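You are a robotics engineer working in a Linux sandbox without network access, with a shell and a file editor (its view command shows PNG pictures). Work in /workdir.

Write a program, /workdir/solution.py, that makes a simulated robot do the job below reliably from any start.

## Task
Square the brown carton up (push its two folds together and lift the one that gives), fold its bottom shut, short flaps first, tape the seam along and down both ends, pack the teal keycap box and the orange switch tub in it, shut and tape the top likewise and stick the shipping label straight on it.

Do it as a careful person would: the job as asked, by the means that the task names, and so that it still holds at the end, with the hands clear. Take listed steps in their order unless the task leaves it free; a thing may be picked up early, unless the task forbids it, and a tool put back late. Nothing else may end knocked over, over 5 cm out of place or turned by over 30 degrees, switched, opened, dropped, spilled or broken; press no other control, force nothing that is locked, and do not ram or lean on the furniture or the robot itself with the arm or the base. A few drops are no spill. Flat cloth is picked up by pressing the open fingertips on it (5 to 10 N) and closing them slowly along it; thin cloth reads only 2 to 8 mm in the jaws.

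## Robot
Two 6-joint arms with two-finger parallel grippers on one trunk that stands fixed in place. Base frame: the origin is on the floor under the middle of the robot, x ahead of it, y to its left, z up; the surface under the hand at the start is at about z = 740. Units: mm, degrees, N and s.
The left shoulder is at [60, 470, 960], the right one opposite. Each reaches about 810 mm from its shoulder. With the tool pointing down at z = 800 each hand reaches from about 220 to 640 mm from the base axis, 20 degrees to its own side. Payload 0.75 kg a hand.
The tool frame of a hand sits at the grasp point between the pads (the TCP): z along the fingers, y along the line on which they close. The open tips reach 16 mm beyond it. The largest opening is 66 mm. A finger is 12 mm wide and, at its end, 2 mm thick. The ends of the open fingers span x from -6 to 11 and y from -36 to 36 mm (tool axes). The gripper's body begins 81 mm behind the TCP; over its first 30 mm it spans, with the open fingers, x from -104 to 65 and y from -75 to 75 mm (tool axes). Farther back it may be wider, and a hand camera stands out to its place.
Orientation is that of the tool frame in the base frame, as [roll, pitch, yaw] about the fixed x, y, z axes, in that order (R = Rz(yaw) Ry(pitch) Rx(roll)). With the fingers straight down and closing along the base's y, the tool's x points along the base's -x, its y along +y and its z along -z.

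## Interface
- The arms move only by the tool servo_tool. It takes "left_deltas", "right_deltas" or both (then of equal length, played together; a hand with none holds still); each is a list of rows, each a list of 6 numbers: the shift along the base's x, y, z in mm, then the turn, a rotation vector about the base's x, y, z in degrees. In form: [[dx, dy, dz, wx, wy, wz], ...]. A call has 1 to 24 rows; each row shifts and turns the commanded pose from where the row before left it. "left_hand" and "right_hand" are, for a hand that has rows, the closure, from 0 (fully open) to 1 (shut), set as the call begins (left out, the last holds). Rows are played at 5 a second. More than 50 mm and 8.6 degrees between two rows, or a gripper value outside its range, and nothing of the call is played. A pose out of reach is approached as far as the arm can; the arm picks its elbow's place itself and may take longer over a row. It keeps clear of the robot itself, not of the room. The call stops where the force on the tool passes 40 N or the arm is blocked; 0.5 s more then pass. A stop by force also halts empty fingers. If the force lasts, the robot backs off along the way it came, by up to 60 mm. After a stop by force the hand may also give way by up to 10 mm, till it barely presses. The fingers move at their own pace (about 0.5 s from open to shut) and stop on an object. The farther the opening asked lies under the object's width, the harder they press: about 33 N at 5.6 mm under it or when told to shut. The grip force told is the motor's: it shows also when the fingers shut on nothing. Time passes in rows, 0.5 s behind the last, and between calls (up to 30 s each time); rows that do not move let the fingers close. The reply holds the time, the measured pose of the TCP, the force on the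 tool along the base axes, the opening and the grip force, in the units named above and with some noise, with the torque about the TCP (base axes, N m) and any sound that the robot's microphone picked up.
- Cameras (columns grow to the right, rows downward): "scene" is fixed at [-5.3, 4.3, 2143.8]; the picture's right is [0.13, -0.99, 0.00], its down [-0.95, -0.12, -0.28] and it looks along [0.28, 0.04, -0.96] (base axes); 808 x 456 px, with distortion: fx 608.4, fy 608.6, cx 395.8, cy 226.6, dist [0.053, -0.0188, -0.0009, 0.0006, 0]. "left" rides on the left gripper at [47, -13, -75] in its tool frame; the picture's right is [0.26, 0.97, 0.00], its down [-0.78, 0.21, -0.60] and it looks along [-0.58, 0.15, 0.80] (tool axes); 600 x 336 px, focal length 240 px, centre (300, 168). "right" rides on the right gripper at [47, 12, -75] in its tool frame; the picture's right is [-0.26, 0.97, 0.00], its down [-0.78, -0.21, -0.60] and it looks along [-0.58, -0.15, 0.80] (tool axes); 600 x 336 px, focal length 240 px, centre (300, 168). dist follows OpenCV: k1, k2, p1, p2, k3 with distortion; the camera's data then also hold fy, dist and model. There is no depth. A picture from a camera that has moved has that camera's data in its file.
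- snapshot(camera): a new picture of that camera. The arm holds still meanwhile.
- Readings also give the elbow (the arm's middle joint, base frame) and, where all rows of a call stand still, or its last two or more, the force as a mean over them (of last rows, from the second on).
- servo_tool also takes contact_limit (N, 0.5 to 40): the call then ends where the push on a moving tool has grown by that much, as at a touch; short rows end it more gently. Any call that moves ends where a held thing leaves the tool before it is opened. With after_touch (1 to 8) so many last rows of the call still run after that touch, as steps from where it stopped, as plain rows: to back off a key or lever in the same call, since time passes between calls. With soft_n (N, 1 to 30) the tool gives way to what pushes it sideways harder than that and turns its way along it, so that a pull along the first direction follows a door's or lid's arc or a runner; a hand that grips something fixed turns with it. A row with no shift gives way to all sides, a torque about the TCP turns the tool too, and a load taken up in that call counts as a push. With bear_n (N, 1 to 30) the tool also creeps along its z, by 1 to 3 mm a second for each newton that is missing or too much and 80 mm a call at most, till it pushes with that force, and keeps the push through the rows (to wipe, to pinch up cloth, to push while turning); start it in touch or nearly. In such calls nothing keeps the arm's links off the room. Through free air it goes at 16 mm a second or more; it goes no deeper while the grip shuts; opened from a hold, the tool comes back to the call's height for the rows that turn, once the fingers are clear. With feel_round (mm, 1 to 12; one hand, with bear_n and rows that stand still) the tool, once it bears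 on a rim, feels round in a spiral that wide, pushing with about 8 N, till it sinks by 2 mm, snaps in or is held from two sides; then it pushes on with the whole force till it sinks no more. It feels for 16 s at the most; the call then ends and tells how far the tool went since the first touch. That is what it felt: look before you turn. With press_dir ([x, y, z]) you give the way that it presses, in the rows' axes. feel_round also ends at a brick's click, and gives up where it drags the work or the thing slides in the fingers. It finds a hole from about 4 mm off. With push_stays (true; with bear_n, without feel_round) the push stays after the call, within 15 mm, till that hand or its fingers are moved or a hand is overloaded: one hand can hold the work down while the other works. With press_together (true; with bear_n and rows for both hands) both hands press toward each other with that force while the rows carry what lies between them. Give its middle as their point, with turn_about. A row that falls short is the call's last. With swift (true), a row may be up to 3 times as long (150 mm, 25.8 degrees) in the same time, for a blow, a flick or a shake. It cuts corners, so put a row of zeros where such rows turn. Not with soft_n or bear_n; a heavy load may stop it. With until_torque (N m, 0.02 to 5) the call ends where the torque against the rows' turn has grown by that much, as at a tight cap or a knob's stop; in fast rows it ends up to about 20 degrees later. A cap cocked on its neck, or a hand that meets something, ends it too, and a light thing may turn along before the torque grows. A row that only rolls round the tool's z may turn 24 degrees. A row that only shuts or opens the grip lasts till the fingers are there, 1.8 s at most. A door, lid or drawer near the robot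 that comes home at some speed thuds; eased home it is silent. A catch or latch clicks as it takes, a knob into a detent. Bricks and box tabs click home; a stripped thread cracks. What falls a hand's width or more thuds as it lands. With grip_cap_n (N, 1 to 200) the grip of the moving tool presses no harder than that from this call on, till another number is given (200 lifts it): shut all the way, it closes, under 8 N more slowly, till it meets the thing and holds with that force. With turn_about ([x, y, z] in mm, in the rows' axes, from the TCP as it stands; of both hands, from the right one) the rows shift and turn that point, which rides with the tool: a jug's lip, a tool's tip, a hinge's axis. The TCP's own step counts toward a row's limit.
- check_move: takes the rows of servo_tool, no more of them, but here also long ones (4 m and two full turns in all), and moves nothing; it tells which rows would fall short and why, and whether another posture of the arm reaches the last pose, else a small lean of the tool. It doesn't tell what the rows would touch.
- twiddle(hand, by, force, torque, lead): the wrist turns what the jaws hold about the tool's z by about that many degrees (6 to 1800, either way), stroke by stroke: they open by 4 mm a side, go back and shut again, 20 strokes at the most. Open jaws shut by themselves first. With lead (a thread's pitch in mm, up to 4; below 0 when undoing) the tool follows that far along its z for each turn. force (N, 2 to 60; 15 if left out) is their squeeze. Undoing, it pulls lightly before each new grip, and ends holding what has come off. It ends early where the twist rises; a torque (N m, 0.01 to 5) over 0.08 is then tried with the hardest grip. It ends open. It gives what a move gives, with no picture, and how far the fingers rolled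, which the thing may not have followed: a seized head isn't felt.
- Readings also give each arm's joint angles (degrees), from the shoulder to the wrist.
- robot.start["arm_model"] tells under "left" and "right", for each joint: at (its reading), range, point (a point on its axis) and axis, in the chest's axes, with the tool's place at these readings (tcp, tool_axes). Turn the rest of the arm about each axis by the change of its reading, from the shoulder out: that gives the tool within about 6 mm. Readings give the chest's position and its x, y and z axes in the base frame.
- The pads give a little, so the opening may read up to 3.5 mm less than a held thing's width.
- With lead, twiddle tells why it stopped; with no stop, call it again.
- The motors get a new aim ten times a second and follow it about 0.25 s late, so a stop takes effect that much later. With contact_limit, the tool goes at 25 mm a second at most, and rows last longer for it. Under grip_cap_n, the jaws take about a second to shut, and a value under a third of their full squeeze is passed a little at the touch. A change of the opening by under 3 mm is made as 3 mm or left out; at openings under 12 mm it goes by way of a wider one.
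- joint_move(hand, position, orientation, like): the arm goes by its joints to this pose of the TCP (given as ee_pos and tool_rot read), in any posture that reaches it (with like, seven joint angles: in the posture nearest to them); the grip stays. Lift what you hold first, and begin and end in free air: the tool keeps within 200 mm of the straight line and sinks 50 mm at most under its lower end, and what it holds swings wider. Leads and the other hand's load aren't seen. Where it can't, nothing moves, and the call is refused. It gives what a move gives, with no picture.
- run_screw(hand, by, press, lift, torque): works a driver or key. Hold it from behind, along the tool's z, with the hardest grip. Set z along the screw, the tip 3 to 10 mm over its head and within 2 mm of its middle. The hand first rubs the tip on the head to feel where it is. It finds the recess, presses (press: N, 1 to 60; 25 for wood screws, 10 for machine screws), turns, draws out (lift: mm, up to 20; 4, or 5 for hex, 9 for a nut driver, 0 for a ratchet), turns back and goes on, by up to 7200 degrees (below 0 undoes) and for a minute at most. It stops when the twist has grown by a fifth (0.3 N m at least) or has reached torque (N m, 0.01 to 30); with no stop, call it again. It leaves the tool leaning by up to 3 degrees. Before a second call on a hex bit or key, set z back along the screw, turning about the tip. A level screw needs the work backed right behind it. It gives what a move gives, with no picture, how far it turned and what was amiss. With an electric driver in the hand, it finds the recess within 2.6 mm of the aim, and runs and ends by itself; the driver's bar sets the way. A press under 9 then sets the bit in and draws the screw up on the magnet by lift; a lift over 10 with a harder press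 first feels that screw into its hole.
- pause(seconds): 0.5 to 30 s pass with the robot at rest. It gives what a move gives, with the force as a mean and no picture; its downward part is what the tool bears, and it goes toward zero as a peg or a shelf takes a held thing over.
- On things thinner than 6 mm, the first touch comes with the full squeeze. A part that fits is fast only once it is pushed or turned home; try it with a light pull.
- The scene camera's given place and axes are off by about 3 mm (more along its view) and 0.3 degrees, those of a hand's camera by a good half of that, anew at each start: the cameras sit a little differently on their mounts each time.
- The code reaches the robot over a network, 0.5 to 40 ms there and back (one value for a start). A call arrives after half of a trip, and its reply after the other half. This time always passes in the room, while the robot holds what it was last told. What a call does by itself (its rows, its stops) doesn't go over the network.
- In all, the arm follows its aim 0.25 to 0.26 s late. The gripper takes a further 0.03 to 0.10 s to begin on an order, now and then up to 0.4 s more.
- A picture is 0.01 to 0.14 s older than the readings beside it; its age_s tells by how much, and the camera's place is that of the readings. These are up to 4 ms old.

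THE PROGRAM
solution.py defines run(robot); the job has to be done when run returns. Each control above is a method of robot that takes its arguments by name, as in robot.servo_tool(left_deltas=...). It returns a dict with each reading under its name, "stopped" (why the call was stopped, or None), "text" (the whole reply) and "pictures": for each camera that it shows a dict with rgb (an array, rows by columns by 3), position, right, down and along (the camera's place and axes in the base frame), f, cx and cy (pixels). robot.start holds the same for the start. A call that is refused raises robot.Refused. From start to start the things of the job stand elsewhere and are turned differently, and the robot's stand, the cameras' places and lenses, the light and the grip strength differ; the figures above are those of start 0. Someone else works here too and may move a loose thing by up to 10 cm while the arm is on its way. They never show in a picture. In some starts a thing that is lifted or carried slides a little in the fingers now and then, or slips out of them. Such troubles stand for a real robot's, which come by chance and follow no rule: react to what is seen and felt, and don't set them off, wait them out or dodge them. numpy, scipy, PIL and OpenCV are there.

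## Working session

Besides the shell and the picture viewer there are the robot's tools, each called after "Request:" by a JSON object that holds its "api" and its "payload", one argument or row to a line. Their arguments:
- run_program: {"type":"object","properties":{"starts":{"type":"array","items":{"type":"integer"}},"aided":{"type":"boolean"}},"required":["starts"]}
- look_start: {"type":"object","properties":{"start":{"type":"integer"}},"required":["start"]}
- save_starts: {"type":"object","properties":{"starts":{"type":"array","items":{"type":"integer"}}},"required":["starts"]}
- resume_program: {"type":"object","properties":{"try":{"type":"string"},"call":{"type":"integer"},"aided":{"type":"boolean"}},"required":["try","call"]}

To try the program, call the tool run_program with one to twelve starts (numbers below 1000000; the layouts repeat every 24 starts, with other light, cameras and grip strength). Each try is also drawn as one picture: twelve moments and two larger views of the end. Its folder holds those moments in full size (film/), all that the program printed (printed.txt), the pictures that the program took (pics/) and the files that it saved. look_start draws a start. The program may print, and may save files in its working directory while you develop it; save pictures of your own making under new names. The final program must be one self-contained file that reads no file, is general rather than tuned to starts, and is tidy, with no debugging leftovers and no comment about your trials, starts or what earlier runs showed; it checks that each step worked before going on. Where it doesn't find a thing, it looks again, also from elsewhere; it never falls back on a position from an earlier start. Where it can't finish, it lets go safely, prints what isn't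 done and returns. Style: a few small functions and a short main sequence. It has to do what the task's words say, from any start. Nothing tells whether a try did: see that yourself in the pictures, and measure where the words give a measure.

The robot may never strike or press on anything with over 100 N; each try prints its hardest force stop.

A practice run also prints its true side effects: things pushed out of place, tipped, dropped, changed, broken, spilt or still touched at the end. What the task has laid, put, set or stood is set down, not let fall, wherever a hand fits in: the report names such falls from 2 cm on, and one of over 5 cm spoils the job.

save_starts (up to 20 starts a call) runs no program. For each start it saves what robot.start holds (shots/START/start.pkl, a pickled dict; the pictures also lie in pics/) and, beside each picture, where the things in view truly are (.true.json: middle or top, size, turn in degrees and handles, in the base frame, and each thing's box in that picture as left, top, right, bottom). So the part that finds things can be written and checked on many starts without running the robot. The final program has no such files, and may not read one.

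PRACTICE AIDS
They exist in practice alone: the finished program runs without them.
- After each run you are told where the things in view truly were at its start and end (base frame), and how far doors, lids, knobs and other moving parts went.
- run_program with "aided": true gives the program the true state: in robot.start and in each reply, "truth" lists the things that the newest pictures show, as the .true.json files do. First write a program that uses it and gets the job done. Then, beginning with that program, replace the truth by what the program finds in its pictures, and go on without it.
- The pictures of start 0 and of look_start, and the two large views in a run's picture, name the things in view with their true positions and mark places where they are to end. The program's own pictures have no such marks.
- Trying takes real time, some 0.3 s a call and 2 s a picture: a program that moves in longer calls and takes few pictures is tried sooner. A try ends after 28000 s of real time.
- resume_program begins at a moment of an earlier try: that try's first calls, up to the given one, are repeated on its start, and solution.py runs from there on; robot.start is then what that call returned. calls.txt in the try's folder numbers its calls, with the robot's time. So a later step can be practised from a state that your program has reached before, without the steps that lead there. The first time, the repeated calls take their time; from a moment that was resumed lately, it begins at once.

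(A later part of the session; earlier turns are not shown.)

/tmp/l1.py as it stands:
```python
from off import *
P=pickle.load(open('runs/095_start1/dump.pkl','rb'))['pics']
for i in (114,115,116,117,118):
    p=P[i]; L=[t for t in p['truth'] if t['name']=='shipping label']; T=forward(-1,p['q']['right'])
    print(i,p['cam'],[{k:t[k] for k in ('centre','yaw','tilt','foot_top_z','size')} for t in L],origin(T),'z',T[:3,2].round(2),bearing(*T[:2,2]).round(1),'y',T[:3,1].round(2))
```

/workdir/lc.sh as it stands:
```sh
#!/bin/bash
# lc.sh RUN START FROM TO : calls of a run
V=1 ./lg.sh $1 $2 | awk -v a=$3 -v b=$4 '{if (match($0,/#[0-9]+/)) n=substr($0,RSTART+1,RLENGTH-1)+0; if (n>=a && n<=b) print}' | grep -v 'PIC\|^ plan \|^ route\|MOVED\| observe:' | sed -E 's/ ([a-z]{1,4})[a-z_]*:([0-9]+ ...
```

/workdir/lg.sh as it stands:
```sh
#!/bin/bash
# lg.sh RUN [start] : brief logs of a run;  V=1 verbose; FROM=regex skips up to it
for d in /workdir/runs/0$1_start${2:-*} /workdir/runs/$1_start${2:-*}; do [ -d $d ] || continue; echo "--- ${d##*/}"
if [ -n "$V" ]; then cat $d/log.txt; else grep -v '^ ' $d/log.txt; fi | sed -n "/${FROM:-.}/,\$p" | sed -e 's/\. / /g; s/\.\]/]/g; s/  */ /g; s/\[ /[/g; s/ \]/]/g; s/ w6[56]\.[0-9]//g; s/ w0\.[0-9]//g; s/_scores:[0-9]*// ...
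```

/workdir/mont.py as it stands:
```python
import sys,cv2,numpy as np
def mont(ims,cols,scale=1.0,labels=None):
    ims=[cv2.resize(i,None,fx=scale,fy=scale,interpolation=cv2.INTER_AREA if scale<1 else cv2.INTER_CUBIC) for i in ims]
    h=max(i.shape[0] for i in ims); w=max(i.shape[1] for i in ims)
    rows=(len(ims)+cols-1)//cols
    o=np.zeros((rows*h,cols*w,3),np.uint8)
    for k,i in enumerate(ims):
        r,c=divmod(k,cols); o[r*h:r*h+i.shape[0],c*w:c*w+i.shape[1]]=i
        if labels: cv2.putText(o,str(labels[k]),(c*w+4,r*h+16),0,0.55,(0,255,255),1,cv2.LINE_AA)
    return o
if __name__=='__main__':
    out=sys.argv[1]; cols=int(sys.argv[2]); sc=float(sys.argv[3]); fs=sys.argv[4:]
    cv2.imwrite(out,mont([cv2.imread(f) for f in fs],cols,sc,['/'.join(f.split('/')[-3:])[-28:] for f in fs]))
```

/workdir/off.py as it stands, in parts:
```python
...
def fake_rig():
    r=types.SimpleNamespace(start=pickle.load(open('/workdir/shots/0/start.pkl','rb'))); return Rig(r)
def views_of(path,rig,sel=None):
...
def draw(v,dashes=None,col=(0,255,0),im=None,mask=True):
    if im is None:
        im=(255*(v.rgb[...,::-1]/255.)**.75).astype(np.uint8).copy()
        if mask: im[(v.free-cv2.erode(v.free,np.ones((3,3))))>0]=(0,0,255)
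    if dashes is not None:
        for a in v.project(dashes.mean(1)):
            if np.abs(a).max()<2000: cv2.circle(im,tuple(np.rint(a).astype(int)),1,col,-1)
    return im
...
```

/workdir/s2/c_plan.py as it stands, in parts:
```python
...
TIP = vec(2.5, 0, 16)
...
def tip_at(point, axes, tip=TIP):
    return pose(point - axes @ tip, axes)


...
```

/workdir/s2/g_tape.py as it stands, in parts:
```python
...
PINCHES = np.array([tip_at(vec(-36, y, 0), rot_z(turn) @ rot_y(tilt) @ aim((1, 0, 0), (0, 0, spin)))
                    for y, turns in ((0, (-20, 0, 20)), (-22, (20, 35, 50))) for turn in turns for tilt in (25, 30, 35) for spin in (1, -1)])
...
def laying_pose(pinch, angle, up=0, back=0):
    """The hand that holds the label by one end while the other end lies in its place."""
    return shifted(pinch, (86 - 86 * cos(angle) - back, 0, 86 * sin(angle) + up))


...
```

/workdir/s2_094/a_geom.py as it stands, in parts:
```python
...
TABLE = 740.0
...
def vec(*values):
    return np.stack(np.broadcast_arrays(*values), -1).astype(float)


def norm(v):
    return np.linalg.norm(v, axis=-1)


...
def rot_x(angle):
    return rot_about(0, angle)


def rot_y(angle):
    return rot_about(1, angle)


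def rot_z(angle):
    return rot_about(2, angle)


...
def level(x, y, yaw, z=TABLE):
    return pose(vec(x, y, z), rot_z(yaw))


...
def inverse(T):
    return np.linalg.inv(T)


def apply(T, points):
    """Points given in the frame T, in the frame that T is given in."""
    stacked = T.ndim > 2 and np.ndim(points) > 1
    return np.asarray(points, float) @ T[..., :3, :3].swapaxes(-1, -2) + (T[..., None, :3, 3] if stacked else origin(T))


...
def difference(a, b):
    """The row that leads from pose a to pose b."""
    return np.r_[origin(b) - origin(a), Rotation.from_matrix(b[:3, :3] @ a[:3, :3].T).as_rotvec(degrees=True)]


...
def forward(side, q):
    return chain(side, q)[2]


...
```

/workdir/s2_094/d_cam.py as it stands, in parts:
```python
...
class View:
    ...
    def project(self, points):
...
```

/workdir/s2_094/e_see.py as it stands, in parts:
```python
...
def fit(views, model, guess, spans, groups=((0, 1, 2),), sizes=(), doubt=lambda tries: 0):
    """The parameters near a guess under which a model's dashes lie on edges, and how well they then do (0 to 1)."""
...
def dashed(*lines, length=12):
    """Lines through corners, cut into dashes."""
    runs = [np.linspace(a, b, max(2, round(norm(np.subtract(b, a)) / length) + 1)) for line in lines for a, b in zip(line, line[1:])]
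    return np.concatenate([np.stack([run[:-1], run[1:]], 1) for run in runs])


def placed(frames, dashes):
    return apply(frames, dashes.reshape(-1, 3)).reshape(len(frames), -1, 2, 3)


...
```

```bash
cd /workdir; cp /tmp/l1.py t_l1.py; python3 t_l1.py; sed -n '/^def edges/,/^def dashed/p;/^def find(/,/^def find_furniture/p;/^def views_of_carton/,$p' s2/e_see.py
```

```text
114 scene [{'centre': [561.0, -129.0, 815.0], 'yaw': -72.0, 'tilt': 0, 'foot_top_z': [814.0, 816.0], 'size': [76.0, 100.0, 0.0]}] [ 509.2 -160.3  948.1] z [ 0.2  0.1 -1. ] 27.4 y [-0.7  0.7 -0.1]
115 right [{'centre': [561.0, -129.0, 815.0], 'yaw': -72.0, 'tilt': 0, 'foot_top_z': [814.0, 816.0], 'size': [76.0, 100.0, 0.0]}] [ 509.2 -160.3  948.1] z [ 0.2  0.1 -1. ] 27.4 y [-0.7  0.7 -0.1]
116 scene [{'centre': [366.0, 58.0, 908.0], 'yaw': -47.0, 'tilt': 43, 'foot_top_z': [871.0, 944.0], 'size': [76.0, 100.0, 0.0]}] [332.5  27.8 942.7] z [ 0.7  0.4 -0.6] 30.6 y [-0.5 -0.3 -0.8]
117 left [{'centre': [366.0, 58.0, 908.0], 'yaw': -47.0, 'tilt': 43, 'foot_top_z': [871.0, 944.0], 'size': [76.0, 100.0, 0.0]}] [332.5  27.8 942.7] z [ 0.7  0.4 -0.6] 30.6 y [-0.5 -0.3 -0.8]
118 scene [{'centre': [364.0, 43.0, 835.0], 'yaw': -45.0, 'tilt': 0, 'foot_top_z': [835.0, 835.0], 'size': [76.0, 100.0, 0.0]}] [ 328.3 -127.8 1086. ] z [-0.2  0.5 -0.9] 111.6 y [-0.5  0.7  0.5]
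def edges(view):
    """For each direction in the picture, how clearly an edge runs that way at each pixel (0 to 1)."""
    lab = cv2.cvtColor(cv2.GaussianBlur(view.rgb.astype(np.float32) / 255, (0, 0), 0.8), cv2.COLOR_RGB2Lab)
    dx, dy = cv2.Sobel(lab, -1, 1, 0), cv2.Sobel(lab, -1, 0, 1)
    found = []
    for angle in np.arange(DIRECTIONS) * 180 / DIRECTIONS:
        line = np.zeros((9, 9), np.float32)
        for along in np.arange(-4, 4.1, 0.5):
            line[round(4 + along * sin(angle)), round(4 + along * cos(angle))] += 1 / 17
        across = cv2.filter2D(cv2.addWeighted(dy, cos(angle), dx, -sin(angle), 0), -1, line)
        found.append(np.sqrt(cv2.transform(across * across, np.ones((1, 3)))))
    found = np.array(found)
    grain = np.median(found)
    found = np.maximum(found - np.roll(found, DIRECTIONS // 2, 0), 0)
    return found / (found + 2 * grain + 3) * cv2.erode(view.free, np.ones((3, 3), np.uint8))


def widened(view, pixels):
    """The view's edges, spread over some pixels, less what is usual in their neighbourhood."""
    if 0 not in view.cache:
        view.cache[0] = edges(view)
    if pixels not in view.cache:
        disc = cv2.getStructuringElement(cv2.MORPH_ELLIPSE, (pixels // 2 * 2 + 1,) * 2)
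        wide = [cv2.GaussianBlur(cv2.dilate(layer, disc), (0, 0), pixels / 2) for layer in view.cache[0]]
        view.cache[pixels] = np.array([(layer - cv2.blur(layer, (20 + 4 * pixels,) * 2)) * view.free for layer in wide], np.float16)
    return view.cache[pixels]


def behind(points, eye, panels, sizes):
    """Which points the panels hide from an eye; a panel spans y and z of its frame."""
    hidden = np.zeros(points.shape[:-1], bool)
    for frames, (width, height) in zip(inverse(panels).swapaxes(0, 1), sizes):
        p, e = apply(frames, points), apply(frames, eye)[:, None]
        met = p + (e - p) * (p[..., :1] / (p[..., :1] - e[..., :1] + 1e-9))
        hidden |= ((p[..., 0] * e[..., 0] < 0) & (np.abs(p[..., 0]) > 2) & (np.abs(met[..., 1]) < width / 2)
                   & (np.abs(met[..., 2] - height / 2) < abs(height) / 2))
    return hidden


def support(views, dashes, panels, sizes, slack):
    """For each of several sets of dashes: how much edge lies under them, and how many of them are in sight."""
    total, seen, middles = np.zeros(len(dashes)), np.zeros(len(dashes)), dashes.mean(2)
    for view in views:
        reach = norm(middles[0].mean(0) - origin(view.pose))
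        maps = widened(view, max(1, round(slack * view.focal[0] / reach)))
        a, b = np.moveaxis(view.project(dashes), 2, 0)
        x, y = np.moveaxis(np.rint((a + b) / 2).astype(int), -1, 0)
        weight = np.minimum(norm(b - a) / 8, 1) * (x >= 0) * (y >= 0) * (x < maps.shape[2]) * (y < maps.shape[1])
        if len(sizes):
            few = slice(None if len(dashes) < 100 else 1)
            weight = weight * ~behind(middles[few], origin(view.pose), panels[few], sizes)
        x, y = x.clip(0, maps.shape[2] - 1), y.clip(0, maps.shape[1] - 1)
        way = np.rint(bearing(*np.moveaxis(b - a, -1, 0)) * DIRECTIONS / 180).astype(int) % DIRECTIONS
        total += (maps[way, y, x] * weight).sum(1)
        seen += (view.free[y, x] * weight).sum(1)
    return total, seen


def fit(views, model, guess, spans, groups=((0, 1, 2),), sizes=(), doubt=lambda tries: 0):
    """The parameters near a guess under which a model's dashes lie on edges, and how well they then do (0 to 1)."""
    best, chance = np.array(guess, float), np.random.default_rng(0)
    for share, slack in ((1, 6), (.4, 4), (.2, 2), (.08, 1), (.04, 1)):
        for group in map(list, groups):
            tries = np.tile(best, (60 if len(group) == 1 else 1200 if share == 1 else 300, 1))
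            tries[1:, group] += np.take(spans, group) * share * chance.uniform(-1, 1, (len(tries) - 1, len(group)))
            total, seen = support(views, *model(tries), sizes, slack)
            winner = (total - doubt(tries)).argmax()
            best = tries[winner]
    return best, total[winner] / (seen[winner] + 10)


def dashed(*lines, length=12):
def find(rig, views, name, low=(230, -450), high=(720, 720), base=TABLE):
    """Where a thing lies between two corners, on the table or at another height; None if it does not show."""
    thing = THINGS[name]
    match, *guess = blob(rig, views, thing, low, high, base)
    dashes = dashed(*thing.patches, *thing.lines)
    views = sorted(views, key=lambda view: merit(view, apply(level(*guess, base), dashes)).mean())[-4:]
    best, quality = fit(views, lambda p: (placed(level(*p.T, base), dashes), None), guess, (14, 14, 8))
    ends = level(*best[:2], best[2] + vec(0, 180), base)
    found = ends[support(views, placed(ends, dashed(*thing.marks)), None, (), 3)[0].argmax() if thing.marks else 0]
    find_note(rig, name, match, guess, found, quality)  # DEV
    return found if match > 0.37 and quality > 0.14 else None


def find_furniture(rig, views):
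def views_of_carton(rig, arms, distance=400, ways=(75, 90, 105)):
    """Pictures of the carton from above and from the sides of some arms."""
    at = origin(rig.carton.frame) - 15 * UP
    return views_from(rig, {arm: vantage(rig, arm, at, distance, (35, 45), np.multiply(ways, -arm.side)) for arm in arms})


def observe(rig, skew=5):
    """Look at the carton and bring what is known of it up to date. Returns the pictures."""
    for look in ((), (440, (45, 60))):
        views = views_of_carton(rig, rig.arms, *look)
        found = rig.carton.sought(views, skew)
        if found:
            rig.carton = found
            return views
    raise Failed("the carton is not to be seen as it should be")
```

```bash
cd /workdir; W=175 ./lc.sh 95 4 532 556; W=150 ./lc.sh 95 0 569 600 | sed 's/ bw=[0-9]*//; s/ lw=[0-9]*//; s/ rw=[0-9]*//; s/ [a-z]bf=[0-9]*//g' | tail -n 24
```

```text
 #532 lead1635 l[473 71 938] e[-1 1 0] F[-7 7 0] C375,113,14 bbf=90 btf=-12 bw=92 fbf=90 ftf=-13 ltf=55 lw=87 rbf=89 rtf=54 rw=87
 #533 lead1635 r[359 -49 947] e[-1 0 0] F[1 1 3] w55.5 C375,113,14 bbf=90 btf=-12 bw=92 fbf=90 ftf=-13 ltf=55 lw=87 rbf=89 rtf=54 rw=87
 #534 lead1636 r[360 -50 947] e[0 -1 0] F[0 0 2] w55.5 C375,113,14 bbf=90 btf=-12 bw=92 fbf=90 ftf=-13 ltf=55 lw=87 rbf=89 rtf=54 rw=87
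 #535 lead1636 r[359 -47 947] e[-1 1 -1] F[0 1 3] w55.5 C375,113,14 bbf=90 btf=-12 bw=92 fbf=90 ftf=-13 ltf=55 lw=87 rbf=89 rtf=54 rw=87
 #536 lead1636 r[360 -49 946] e[0 -1 -1] F[2 6 -2] w55.5 C375,113,14 bbf=90 btf=-12 bw=92 fbf=90 ftf=-13 ltf=55 lw=87 rbf=89 rtf=54 rw=87
 #537 lead1637 l[459 68 862] e[3 3 1] F[1 0 2] r[360 -49 877] e[0 0 2] F[0 1 3] w55.5 C375,113,14 bbf=90 btf=-12 bw=92 fbf=90 ftf=-13 ltf=55 lw=87 rbf=89 rtf=68 rw=
 #538 lead1637 l[455 66 843] e[2 2 1] F[2 0 5] r[361 -51 859] e[0 2 3] F[0 1 4] w55.7 C375,113,14 bbf=90 btf=-12 bw=92 fbf=90 ftf=-13 ltf=70 lw=87 rbf=89 rtf=92 rw=
 #539 lead1639 r[362 -42 859] e[4 -1 3] F[-1 -9 2] w55.5 C375,113,14 bbf=90 btf=-6 bw=92 fbf=90 ftf=-13 ltf=88 lw=87 rbf=89 rtf=93 rw=87
 #540 lead1640 r[361 -41 859] e[3 0 4] F[0 -8 3] w3.1 C375,112,14 bbf=90 btf=17 bw=92 fbf=90 ftf=-13 ltf=75 lw=87 rbf=89 rtf=94 rw=87
 #541 lead1643 r[361 -37 858] e[4 -5 9] F[-2 -9 4] w4.0 C375,112,14 bbf=90 btf=23 bw=92 fbf=90 ftf=-13 ltf=77 lw=87 rbf=89 rtf=94 rw=87
 #542 lead1643 r[359 -34 859] e[3 -2 10] F[-4 -14 9] w9.0 C375,113,13 bbf=90 btf=26 bw=92 fbf=90 ftf=-13 ltf=78 lw=87 rbf=89 rtf=94 rw=87
 #543 lead1643 r[359 -32 858] e[3 0 9] F[-4 -14 9] w13.9 C375,114,13 bbf=90 btf=32 bw=92 fbf=90 ftf=-13 ltf=80 lw=87 rbf=89 rtf=94 rw=87
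 #544 lead1644 l[452 65 947] e[-2 1 -1] F[0 0 -3] C375,113,13 bbf=90 btf=40 bw=92 fbf=90 ftf=-13 ltf=82 lw=87 rbf=89 rtf=94 rw=87
 #545 pres1651 l[399 195 935] e[-2 0 -1] F[4 -2 0] C375,113,13 bbf=89 btf=40 bw=92 fbf=90 ftf=-13 ltf=82 lw=87 rbf=89 rtf=94 rw=87
 #546 pres1652 l[400 195 886] e[-2 2 -1] F[1 0 3] C375,113,13 bbf=89 btf=40 bw=92 fbf=90 ftf=-13 ltf=82 lw=87 rbf=89 rtf=94 rw=87
 #547 pres1653 l[408 163 891] e[-1 2 -2] F[-6 6 -1] C376,113,13 bbf=89 btf=40 bw=92 fbf=90 ltf=83 lw=87 rbf=89 rtf=94 rw=87
 #548 pres1653 l[422 148 892] e[7 10 2] F[-6 13 5] w64.5 C388,106,9 bbf=89 btf=41 bw=92 fbf=90 ltf=83 lw=87 rbf=89 rtf=88 rw=87
 #549 pres1653 l[435 136 882] e[16 18 5] F[-5 16 10] w64.2 C403,101,5 bbf=89 btf=40 bw=92 fbf=90 ftf=7 ltf=83 lw=87 rbf=89 rtf=88 rw=87
TROUBLE fold_flaps a flap is stuck #549 [('crease_long_flaps', 1666), ('press_flat', 1653)]
 #550 with1051 l[435 136 882] e[16 17 5] F[-4 13 8] w64.5 C403,101,5 bbf=89 btf=40 bw=92 fbf=90 ftf=8 ltf=83 lw=88 rbf=89 rtf=88 rw=87
 #551 with1052 l[425 152 929] e[-15 -11 -17] F[-1 -7 -13] C398,124,6 bbf=89 btf=49 bw=92 fbf=89 ftf=-7 ltf=85 lw=87 rbf=89 rtf=88 rw=87
 #552 with1051 r[360 -25 859] e[4 8 9] F[2 6 3] w26.5 C401,131,4 bbf=89 btf=37 bw=92 fbf=89 ftf=-14 ltf=82 lw=87 rbf=89 rtf=88 rw=87
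 #553 with1052 r[317 -11 891] e[18 -5 4] F[6 2 -4] w27.3 C401,127,-12 bbf=89 btf=20 bw=92 fbf=89 ftf=-5 ltf=77 lw=87 rbf=89 rtf=87 rw=87
 #554 view1009 l[377 212 1083] e[0 3 -1] F[3 0 2] STOP stopped in row 7 (right hand): the held thing left the tool; the commanded pose is now the measured one ['he
TROUBLE fold_flaps a move fell short: stopped in row 7 (right hand): the held thing left the tool #554 [('observe', 1015), ('views_of_carton', 1009)]
 #555 with1051 l[377 212 1083] e[0 0 0] F[3 -1 2] C368,129,-5 bbf=89 btf=8 bw=92 fbf=89 ftf=-16 ltf=55 lw=87 rbf=89 rtf=88 rw=87
 #556 with1052 l[388 244 1153] e[-1 -1 9] F[-7 1 -5] C368,129,-5 bbf=89 btf=8 bw=92 fbf=89 ftf=-16 ltf=55 lw=87 rbf=89 rtf=88 rw=87
 #577 lead1640 r[347 -38 856] e[-1 1 1] F[-1 -4 1] w2.6 C345,115,25 btf=17 ftf=-13 ltf=74 rtf=91 rw
 #578 lead1643 r[346 -35 855] e[1 -5 6] F[-1 -6 2] w3.2 C345,115,25 btf=21 ftf=-13 ltf=76 rtf=91 rw
 #579 lead1643 r[344 -30 860] e[0 1 11] F[-3 -11 11] w5.8 C344,117,24 btf=24 ftf=-13 ltf=77 rtf=91 
 #580 lead1643 r[344 -28 862] e[-1 2 12] F[-3 -11 13] w11.9 C344,118,24 btf=28 ftf=-13 ltf=78 rtf=9
 #581 lead1644 l[427 89 948] e[-1 1 0] F[0 1 -3] C344,118,24 btf=42 ftf=-13 ltf=83 rtf=91
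 #582 pres1651 l[345 206 935] e[-1 3 0] F[6 -3 0] C344,118,24 btf=43 ftf=-13 ltf=83 rtf=91
 #583 pres1652 l[346 206 887] e[-1 5 1] F[0 -1 2] C344,117,24 btf=43 ftf=-13 ltf=83 rtf=91
 #584 pres1653 l[360 176 893] e[-1 5 1] F[-5 6 0] C346,116,24 btf=43 ltf=83 rtf=91
 #585 pres1653 l[376 158 893] e[5 8 4] F[-7 10 4] C357,109,22 btf=44 ftf=4 ltf=84 rtf=88
 #586 pres1653 l[386 141 880] e[7 9 4] F[-4 10 6] C364,107,21 btf=45 ftf=21 ltf=85 rtf=87
 #587 pres1653 l[391 125 862] e[6 4 6] F[-4 6 7] C364,107,21 btf=45 ftf=52 ltf=87 rtf=87
 #588 pres1653 l[392 119 841] e[6 1 8] F[1 0 8] C363,109,21 btf=46 ftf=82 ltf=89 rtf=89
 #589 crea1667 r[349 -42 855] e[0 -3 -2] F[2 7 0] w38.6 C364,111,20 btf=14 ftf=84 ltf=89 rtf=89 
 #590 crea1668 r[259 -37 902] e[-2 -4 -4] F[0 5 -3] w38.6 C363,112,20 btf=11 ftf=85 ltf=89 rtf=8
 #591 pres1651 r[454 -39 946] e[-1 -1 -3] F[-8 -7 -1] C363,112,20 btf=11 ftf=86 ltf=89 rtf=89
 #592 pres1652 r[452 -30 905] e[-1 6 7] F[0 2 8] C363,111,20 btf=17 ftf=86 ltf=89 rtf=89
 #593 pres1653 r[438 -6 888] e[-6 8 -1] F[-2 -3 1] C363,112,20 btf=11 ftf=86 ltf=89 rtf=89
 #594 pres1653 r[426 4 873] e[-12 7 -6] F[-7 -10 1] C363,112,20 btf=12 ftf=86 ltf=89 rtf=89
 #595 pres1653 r[432 5 863] e[-2 -1 -2] F[-6 -10 3] C363,112,20 btf=14 ftf=87 ltf=89 rtf=89
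 #596 pres1653 r[436 6 849] e[5 -5 -2] F[0 -2 4] C361,113,21 btf=11 ftf=88 ltf=89 rtf=89
 #597 pres1653 r[437 6 834] e[6 -6 -1] F[1 1 3] C361,113,21 btf=16 ftf=88 ltf=89 rtf=89
 #598 crea1671 C361,113,21 btf=16 ftf=89 ltf=89 rtf=89
 #599 crea1671 l[375 145 939] e[0 3 -1] F[0 0 -4] r[443 -14 938] e[1 -3 -4] F[0 0 -4] C361,113,21 btf=11 ftf=48
 #600 view1009 l[349 222 1082] e[-2 2 -1] F[0 -1 -3] C361,113,21 btf=11 ftf=48 ltf=87 rtf=86
```

```bash
cd /workdir; sed -n '/^class Carton/,/^class Lying/p' s2/e_see.py; grep -n "^TABLE\|^UPRIGHT\|^FLAP\|TABLE =\|UPRIGHT" s2/a_geom.py s2/e_see.py s2/d_cam.py | head; for s in 1 2 3 5; do echo "-- $s"; V=1 ./lg.sh 95 $s | grep -A5 "lead_long_flap:1637" | grep "lead_long" | sed -E 's/lead_long_flap://; s/ [bfrl]w=[0-9]*//g; s/ C[0-9,-]*//' | cut -c1-150 | tail -n 7; done
```

```text
class Carton:
    """The standing carton: its place, its height, how far it is out of square and the angles of its upper flaps."""

    def __init__(self, place, top, skew=0, flaps=(0, 0, 0, 0)):
        self.top, self.skew, self.flaps = top, skew, np.array(flaps, float)
        self.frame = level(*origin(place)[:2], yaw_of(place), TABLE + top)
        self.sizes = [(157, 6 - top), (218, 3 - top)] * 2 + [(146, FLAP), (214, FLAP)] * 2

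    def panels(self, x, y, yaw, skew, *flaps):
        """Frames of the walls and of the flaps, with x outward and y along the hinge."""
        across = 77 * vec(sin(skew), cos(skew), 0)
        hinges = [pose((107, 0, -6), rot_z(-skew)), pose(across - 3 * UP, rot_z(90)),
                  pose((-107, 0, -6), rot_z(180 - skew)), pose(-across - 3 * UP, rot_z(270))]
        hinges = [level(x, y, yaw, TABLE + self.top) @ hinge for hinge in hinges]
        return np.stack(hinges + [hinge @ pose(axes=rot_y(-angle)) for hinge, angle in zip(hinges, flaps)], -3)

    def state(self):
        return np.r_[origin(self.frame)[:2], yaw_of(self.frame), self.skew, self.flaps]

    def flap(self, which, angle):
        return self.panels(*self.state())[which] @ pose(axes=rot_y(-angle))

    def blocks(self, which=range(8)):
        frames = self.panels(*self.state())
        return [block(frames[i], (-2, -self.sizes[i][0] / 2, 0), (2, self.sizes[i][0] / 2, self.sizes[i][1])) for i in which]

    def model(self, states):
        frames, dashes = self.panels(*states.T), []
        for i, (width, height) in enumerate(self.sizes):
            outline = rectangle(0, height, -width / 2, width / 2, 2 * (i < 4))[:, ::-1]
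            dashes.append(placed(frames[:, i], dashed(outline[:4] if i > 3 else np.roll(outline[:4], 1, 0))))
        return np.concatenate(dashes, 1), frames

    def fitted(self, views, shift, turn, skew, flaps):
        def doubt(states):
            angles = states[:, 4:]
            return (8 * (1 - np.exp(-((angles - self.flaps) / 20) ** 2)) + np.maximum(angles - 92, 0)).sum(1)

        groups = [(0, 1, 2), (0, 1, 2, 3), (3,)] + [(4,), (5,), (6,), (7,)] * bool(flaps)
        state, quality = fit(views, self.model, self.state(), (shift, shift, turn, skew, *[flaps] * 4), groups, self.sizes, doubt)
        return type(self)(level(*state[:3]), self.top, state[3], state[4:]), quality

    def sought(self, views, skew=5):
        """The carton as some views show it, even if it has been moved; None if it does not fit them."""
        flaps, enough = (90, 0.2) if self.flaps.min() < 90 else (0, 0.17)
        found = [self.fitted(views, 25, 10, skew, flaps)]
        if found[0][1] < enough + 0.035:
            states = self.state() + np.random.default_rng(0).uniform(-1, 1, (16, 1500, 8)) * vec(190, 190, 60, 0, 0, 0, 0, 0)
            scores = np.array([support(views, self.model(some)[0], None, (), 9)[0] for some in states])
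            hopeful = states.reshape(-1, 8)[np.argsort(-scores.ravel())[:60]]
            while len(hopeful) and len(found) < 6:
                found.append(type(self)(level(*hopeful[0, :3]), self.top, self.skew, self.flaps).fitted(views, 22, 10, skew, flaps))
                hopeful = hopeful[norm(hopeful - hopeful[0]) > 25]
        carton, quality = max(found, key=lambda pair: pair[1])
        carton_note(self, carton, quality, len(views))  # DEV
        return carton if quality > enough else None


class LyingCarton(Carton):
s2/a_geom.py:15:TABLE = 740.0
s2/e_see.py:243:UPRIGHT, UPSIDE_DOWN = 98, 170  # the height of the upper flaps when shut; upside down it stands on open flaps
s2/e_see.py:244:FLAP = 74
-- 1
 #539 1637 l[430 86 862] e[2 1 1] F[0 0 3] r[347 -47 874] e[-3 2 -1] F[1 1 3] w55.5 bbf=90 btf=-13 fbf=90 ftf=-13 lbf=89 ltf=55 rbf=89 rtf=70
 #540 1637 l[427 84 844] e[1 1 2] F[1 0 5] r[349 -49 858] e[-3 4 1] F[0 2 4] w55.8 bbf=90 btf=-13 fbf=90 ftf=-13 lbf=89 ltf=69 rbf=89 rtf=91
 #541 1639 r[348 -41 857] e[2 0 2] F[0 -7 2] w55.8 bbf=90 btf=-6 fbf=90 ftf=-13 lbf=89 ltf=88 rbf=89 rtf=92
 #542 1640 r[348 -40 858] e[1 1 2] F[0 -3 2] w2.8 bbf=90 btf=18 fbf=90 ftf=-13 lbf=89 ltf=75 rbf=89 rtf=92
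 #543 1643 r[347 -37 858] e[4 -3 9] F[0 -10 4] w3.4 bbf=90 btf=22 fbf=90 ftf=-13 lbf=89 ltf=76 rbf=89 rtf=92
 #544 1643 r[344 -33 862] e[1 0 13] F[-3 -12 13] w6.8 bbf=90 btf=25 fbf=90 ftf=-13 lbf=89 ltf=77 rbf=89 rtf=92
 #545 1643 r[342 -31 851] e[-1 2 2] F[-2 -5 4] w2.8 bbf=90 btf=44 fbf=90 ftf=-13 lbf=89 ltf=83 rbf=89 rtf=92
-- 2
 #541 1637 l[442 83 863] e[4 1 2] F[1 0 4] r[363 -46 871] e[-1 1 0] F[1 0 3] w56.1 bbf=90 btf=-13 fbf=90 ftf=-13 lbf=89 ltf=55 rbf=89 rtf=68
 #542 1637 l[438 81 844] e[3 1 2] F[2 0 5] r[365 -50 855] e[-1 1 2] F[0 0 3] w56.1 bbf=90 btf=-13 fbf=90 ftf=-13 lbf=89 ltf=70 rbf=89 rtf=92
 #543 1639 r[363 -44 854] e[2 -2 3] F[-2 -6 3] w56.1 bbf=90 btf=-9 fbf=90 ftf=-13 lbf=89 ltf=88 rbf=89 rtf=92
 #544 1640 r[361 -41 852] e[-1 1 0] F[-1 -1 3] w2.4 bbf=90 btf=20 fbf=90 ftf=-13 lbf=89 ltf=77 rbf=89 rtf=92
 #545 1643 r[360 -39 851] e[1 -4 5] F[-3 -7 4] w2.7 bbf=90 btf=26 fbf=90 ftf=-13 lbf=89 ltf=78 rbf=89 rtf=93
 #546 1643 r[359 -37 852] e[0 -1 5] F[-2 -10 5] w4.2 bbf=90 btf=29 fbf=90 ftf=-13 lbf=89 ltf=79 rbf=89 rtf=93
 #547 1643 r[357 -34 850] e[-2 1 3] F[-1 -7 6] w4.8 bbf=90 btf=38 fbf=90 ftf=-13 lbf=89 ltf=82 rbf=89 rtf=93
-- 3
 #240 1637 l[423 97 933] e[1 2 -1] F[8 -8 0] r[344 -43 946] e[1 2 3] F[0 0 4] w55.8 lbf=78 rbf=57
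 #241 1637 l[421 95 921] e[2 1 6] F[2 0 8] r[346 -46 929] e[1 2 4] F[0 1 4] w55.8 lbf=88 rbf=73
 #242 1639 r[343 -42 929] e[1 0 5] F[-2 -6 2] w55.5 lbf=89 rbf=85
 #243 1640 r[342 -41 928] e[0 1 5] F[0 -2 2] w3.9 bbf=13 lbf=93 rbf=78
 #244 1643 r[341 -39 927] e[3 -3 9] F[0 -5 1] w3.6 bbf=21 lbf=95 rbf=79
 #245 1643 r[341 -36 926] e[2 -1 7] F[0 -4 2] w3.6 bbf=31 lbf=96 rbf=80
 #246 1643 r[339 -35 924] e[0 1 6] F[0 -4 2] w3.0 bbf=42 lbf=96 rbf=83
-- 5
 #584 1637 l[409 96 863] e[2 2 2] F[1 0 3] r[327 -38 877] e[-1 1 2] F[1 2 2] w56.0 bbf=90 btf=-11 ftf=-11 lbf=89 ltf=55 rbf=89 rtf=68
 #585 1637 l[405 95 843] e[1 2 1] F[0 1 4] r[327 -41 860] e[-3 2 4] F[0 2 2] w56.1 bbf=90 btf=-11 ftf=-11 lbf=89 ltf=68 rbf=89 rtf=93
 #586 1639 r[327 -34 858] e[2 -1 3] F[0 -7 2] w56.0 bbf=90 btf=-6 ftf=-11 lbf=89 ltf=88 rbf=89 rtf=94
 #587 1640 r[326 -32 859] e[2 1 4] F[-1 -5 5] w2.9 bbf=90 btf=17 ftf=-11 lbf=89 ltf=76 rbf=89 rtf=95
 #588 1643 r[326 -28 859] e[5 -3 10] F[1 -6 3] w3.4 bbf=90 btf=22 ftf=-11 lbf=89 ltf=77 rbf=89 rtf=95
 #589 1643 r[324 -23 862] e[3 2 13] F[-1 -9 10] w5.0 bbf=90 btf=27 ftf=-12 lbf=89 ltf=78 rbf=89 rtf=95
 #590 1643 r[321 -22 852] e[0 3 3] F[0 -4 2] w2.7 bbf=90 btf=45 ftf=-12 lbf=89 ltf=84 rbf=89 rtf=95
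```

```bash
cd /workdir; cat > t_l1.py <<'E'
from off import *
rig=fake_rig(); V=views_of('runs/095_start1',rig,[116,117])
T=forward(-1,V[0].extra['q']['right'])
frame=level(356,44,51,TABLE+98)
for i,pinch in enumerate(PINCHES):
    if norm(difference(frame@laying_pose(pinch,44,35),T))<12: break
print(i,difference(frame@laying_pose(pinch,44,35),T))
DASH=dashed(vec((-20,50,50,-20),(-38,-38,38,38),0)); at=apply(pinch,TIP)
def slips(p): return tip_at(at+vec(p[...,0],p[...,1],0),rot_z(p[...,2]),at)
def model(p): return placed(T@inverse(pinch)@tip_at(at,rot_y(p[...,3])@rot_x(p[...,4]),at)@slips(p),DASH),None
for vs in (V,V[1:],V[:1]):
  for d in (20,35,50): print(len(vs),d,fit(vs,model,(0,0,0,d,0),(8,8,12,15,10),(range(5),)))
best,q=max((fit(V,model,(0,0,0,d,0),(8,8,12,15,10),(range(5),)) for d in (20,35,50)),key=lambda f:f[1])
ims=[draw(v,model(best[None])[0][0],mask=False) for v in V]
c=V[0].project(apply(frame,(0,0,70))).astype(int); a=cv2.resize(ims[0][c[1]-45:c[1]+45,c[0]-60:c[0]+60],None,fx=5,fy=5)
c=V[1].project(apply(frame,(0,0,70))).astype(int); b=cv2.resize(ims[1][c[1]-75:c[1]+75,c[0]-100:c[0]+100],None,fx=3,fy=3)
cv2.imwrite('v/a.png',np.hstack([a,b]))
E
python3 t_l1.py
```

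```text
1 [-2.3 -1.7  3.2 -4.7  8.1 -0.4]
2 20 (array([ 4.8,  0.1, -1.8, 30.7,  7.6]), np.float64(0.3735553929578387))
2 35 (array([ 4.2, -1.8, -0.7, 30.8,  7.4]), np.float64(0.3757089518119959))
2 50 (array([ 4.4, -1.7, -0.8, 30.9,  7.3]), np.float64(0.3761126735739775))
1 20 (array([ 0.9,  1.1, -0.2, 25.9,  7. ]), np.float64(0.3401892357241753))
1 35 (array([ 3.9, -0.9, -0.8, 29.7,  7.1]), np.float64(0.35226785385949233))
1 50 (array([ 7.5, -3.5, -0.8, 33.5,  6.2]), np.float64(0.36240281062296487))
1 20 (array([-6.8, -0.1,  8.5, 15.2, 10.7]), np.float64(0.11406246105821606))
1 35 (array([-11.2,  -2.5,   1. ,  25.7,   8.2]), np.float64(0.11829843845306792))
1 50 (array([-2.1, -0.8, -4.7, 32.5,  4.2]), np.float64(0.1066746265129567))
```

View /workdir/v/a.png

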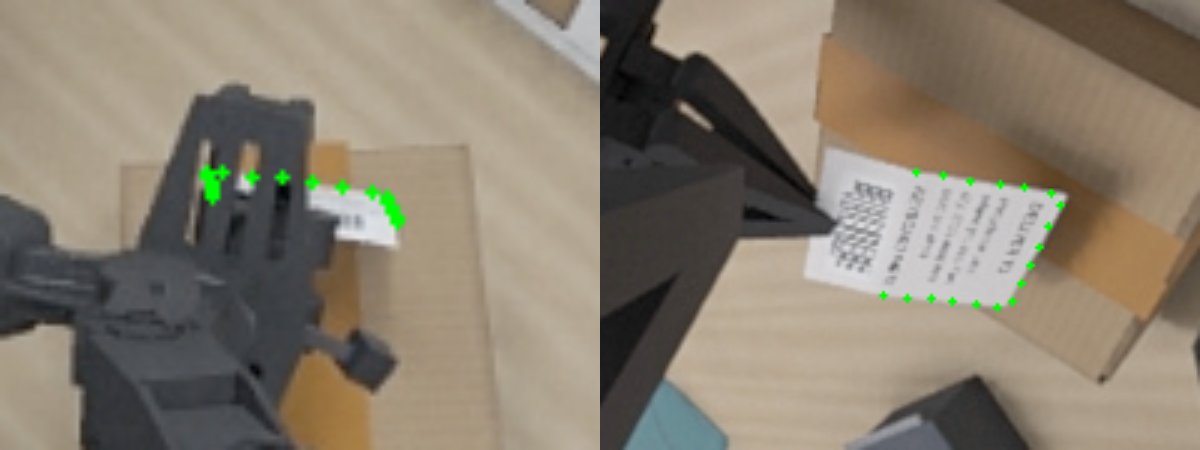

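```bash
cd /workdir; cp -r s2 s2_095; sed -n '/^PARKED/,/^def calibrate/p' s2/d_cam.py; sed -n '/^def aim/,/^def level/p' s2/a_geom.py | head -60; grep -n "room(" s2/*.py | grep -v "def room"; cat ed.py dr.sh
```

```text
PARKED = {"left": vec(5, -25, 118, 0, 80, 0), "right": vec(-25, -25, 125, 0, 75, 0)}


def park(rig, *arms):
    travel(rig, {arm: forward(arm.side, PARKED[arm.name]) for arm in arms or rig.arms}, OPEN)


def calibrate(rig):
def aim(along, closing):
    """Tool axes with the fingers along one direction and closing near another."""
    z = unit(along)
    x = unit(np.cross(closing, z))
    return np.stack([x, np.cross(z, x), z], -1)


def difference(a, b):
    """The row that leads from pose a to pose b."""
    return np.r_[origin(b) - origin(a), Rotation.from_matrix(b[:3, :3] @ a[:3, :3].T).as_rotvec(degrees=True)]


def stepped(T, row):
    return pose(origin(T) + row[..., :3], rot(row[..., 3:]) @ T[:3, :3])


def combinations(*ranges):
    """Every combination of some values, as one array for each range."""
    return [values.ravel() for values in np.meshgrid(*ranges, indexing="ij")]


# ---------------------------------------------------------------- the arms' kinematics

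UPPER_ARM, FOREARM, HAND = vec(59.55, 0, 300), 300.0, 199.8
LOWEST, HIGHEST = vec(-175, -104, 16, -175, -105, -175), vec(175, 70, 178, 175, 126, 175)


def shoulder(side):
    return vec(60, 470 * side, 960)


def chain(side, q):
    """Elbow, wrist and tool pose at the joint angles q."""
    q = np.moveaxis(q, -1, 0)
    R = rot_z(-side * q[0]) @ rot_y(q[1])
    elbow = shoulder(side) + R @ UPPER_ARM
    R = R @ rot_y(q[2])
    wrist = elbow + FOREARM * R[..., 2]
    R = R @ rot_z(-side * q[3]) @ rot_y(q[4]) @ rot_z(-side * q[5])
    return elbow, wrist, pose(wrist + HAND * R[..., 2], R)


def forward(side, q):
    return chain(side, q)[2]


def joints(side, T, flipped=False):
    """Joint angles for a tool pose, with the wrist bent the usual way or flipped."""
    x, y, z = np.moveaxis(apply(T, (0, 0, -HAND)) - shoulder(side), -1, 0)
    upper, reach, lean = norm(UPPER_ARM), norm(vec(x, y, z)), bearing(z, np.hypot(x, y))
    lift = lean - arccos((upper ** 2 + reach ** 2 - FOREARM ** 2) / (2 * upper * reach)) - bearing(*UPPER_ARM[::-2])
    dip = lean + arccos((FOREARM ** 2 + reach ** 2 - upper ** 2) / (2 * FOREARM * reach))
    M = (rot_z(bearing(x, y)) @ rot_y(dip)).swapaxes(-1, -2) @ T[..., :3, :3]
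    sign = -1 if flipped else 1
    return vec(-side * bearing(x, y), lift, dip - lift, -side * bearing(sign * M[..., 0, 2], sign * M[..., 1, 2]),
               sign * arccos(M[..., 2, 2]), -side * bearing(-sign * M[..., 2, 0], sign * M[..., 2, 1]))


def room(q):
    """How many degrees the joints are from their ends and from a straight wrist."""
s2/b_arm.py:70:        if room(self.joints(T)) < min(0, room(self.posture) - 1):
s2/c_plan.py:70:    score = np.minimum(3 * room(q).min(-1) - 12, 20)
s2/c_plan.py:71:    reached = (room(q).min(-1) > 1.5) & (np.abs(np.diff(q, axis=-2)) < 120).all((-1, -2))
s2/c_plan.py:128:        reached = (room(q[..., 1:, :]).min((0, 2)) > 0) & (q[..., 2].min((0, 2)) > min(start[2], goal[2], 45) - 3)
s2/f_job.py:28:        away = [T for T in (shifted(arm.pose, way * 70) for way in ways) if room(arm.joints(T)) > 0]
s2/g_tape.py:87:        return [choices[(np.abs(twists) + 99 * (room(arm.joints(choices)) < 6)).argmin()]]
# ed(file, old, new): replace exactly once in s2/
def ed(f, old, new):
    p='/workdir/s2/'+f; s=open(p).read()
    assert s.count(old)==1, (s.count(old), old[:80])
    open(p,'w').write(s.replace(old,new))
def between(f, a, b, new):
    p='/workdir/s2/'+f; s=open(p).read()
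    i=s.index(a); j=s.index(b,i+1) if b else len(s)
    open(p,'w').write(s[:i]+new+s[j:])
#!/bin/bash
# dr.sh : dry runs of all stored layouts, short
cd /workdir; (python3 dry.py 0 1 2 3 4 5 > /tmp/d1.txt 2>&1 &  python3 dry.py 6 8 13 17 21 > /tmp/d2.txt 2>&1; wait)
cat /tmp/d1.txt /tmp/d2.txt | grep -v "^ *slide clear\|^ *inside\|^ *label\|^ *seam\|site squar" | awk '!/site/ || ($2 $3 $4 $5 != p) {print} /site/{p=$2 $3 $4 $5}' | sed -E 's/_scores:[0-9]+//; s/ margins//; s/ here.*//; s/\. +/ /g; s/\.\]/]/; s/^ +//; s/site //' | cut -c1-200 | tr '\n' ';' | sed 's/;start/\nstart/g'
```

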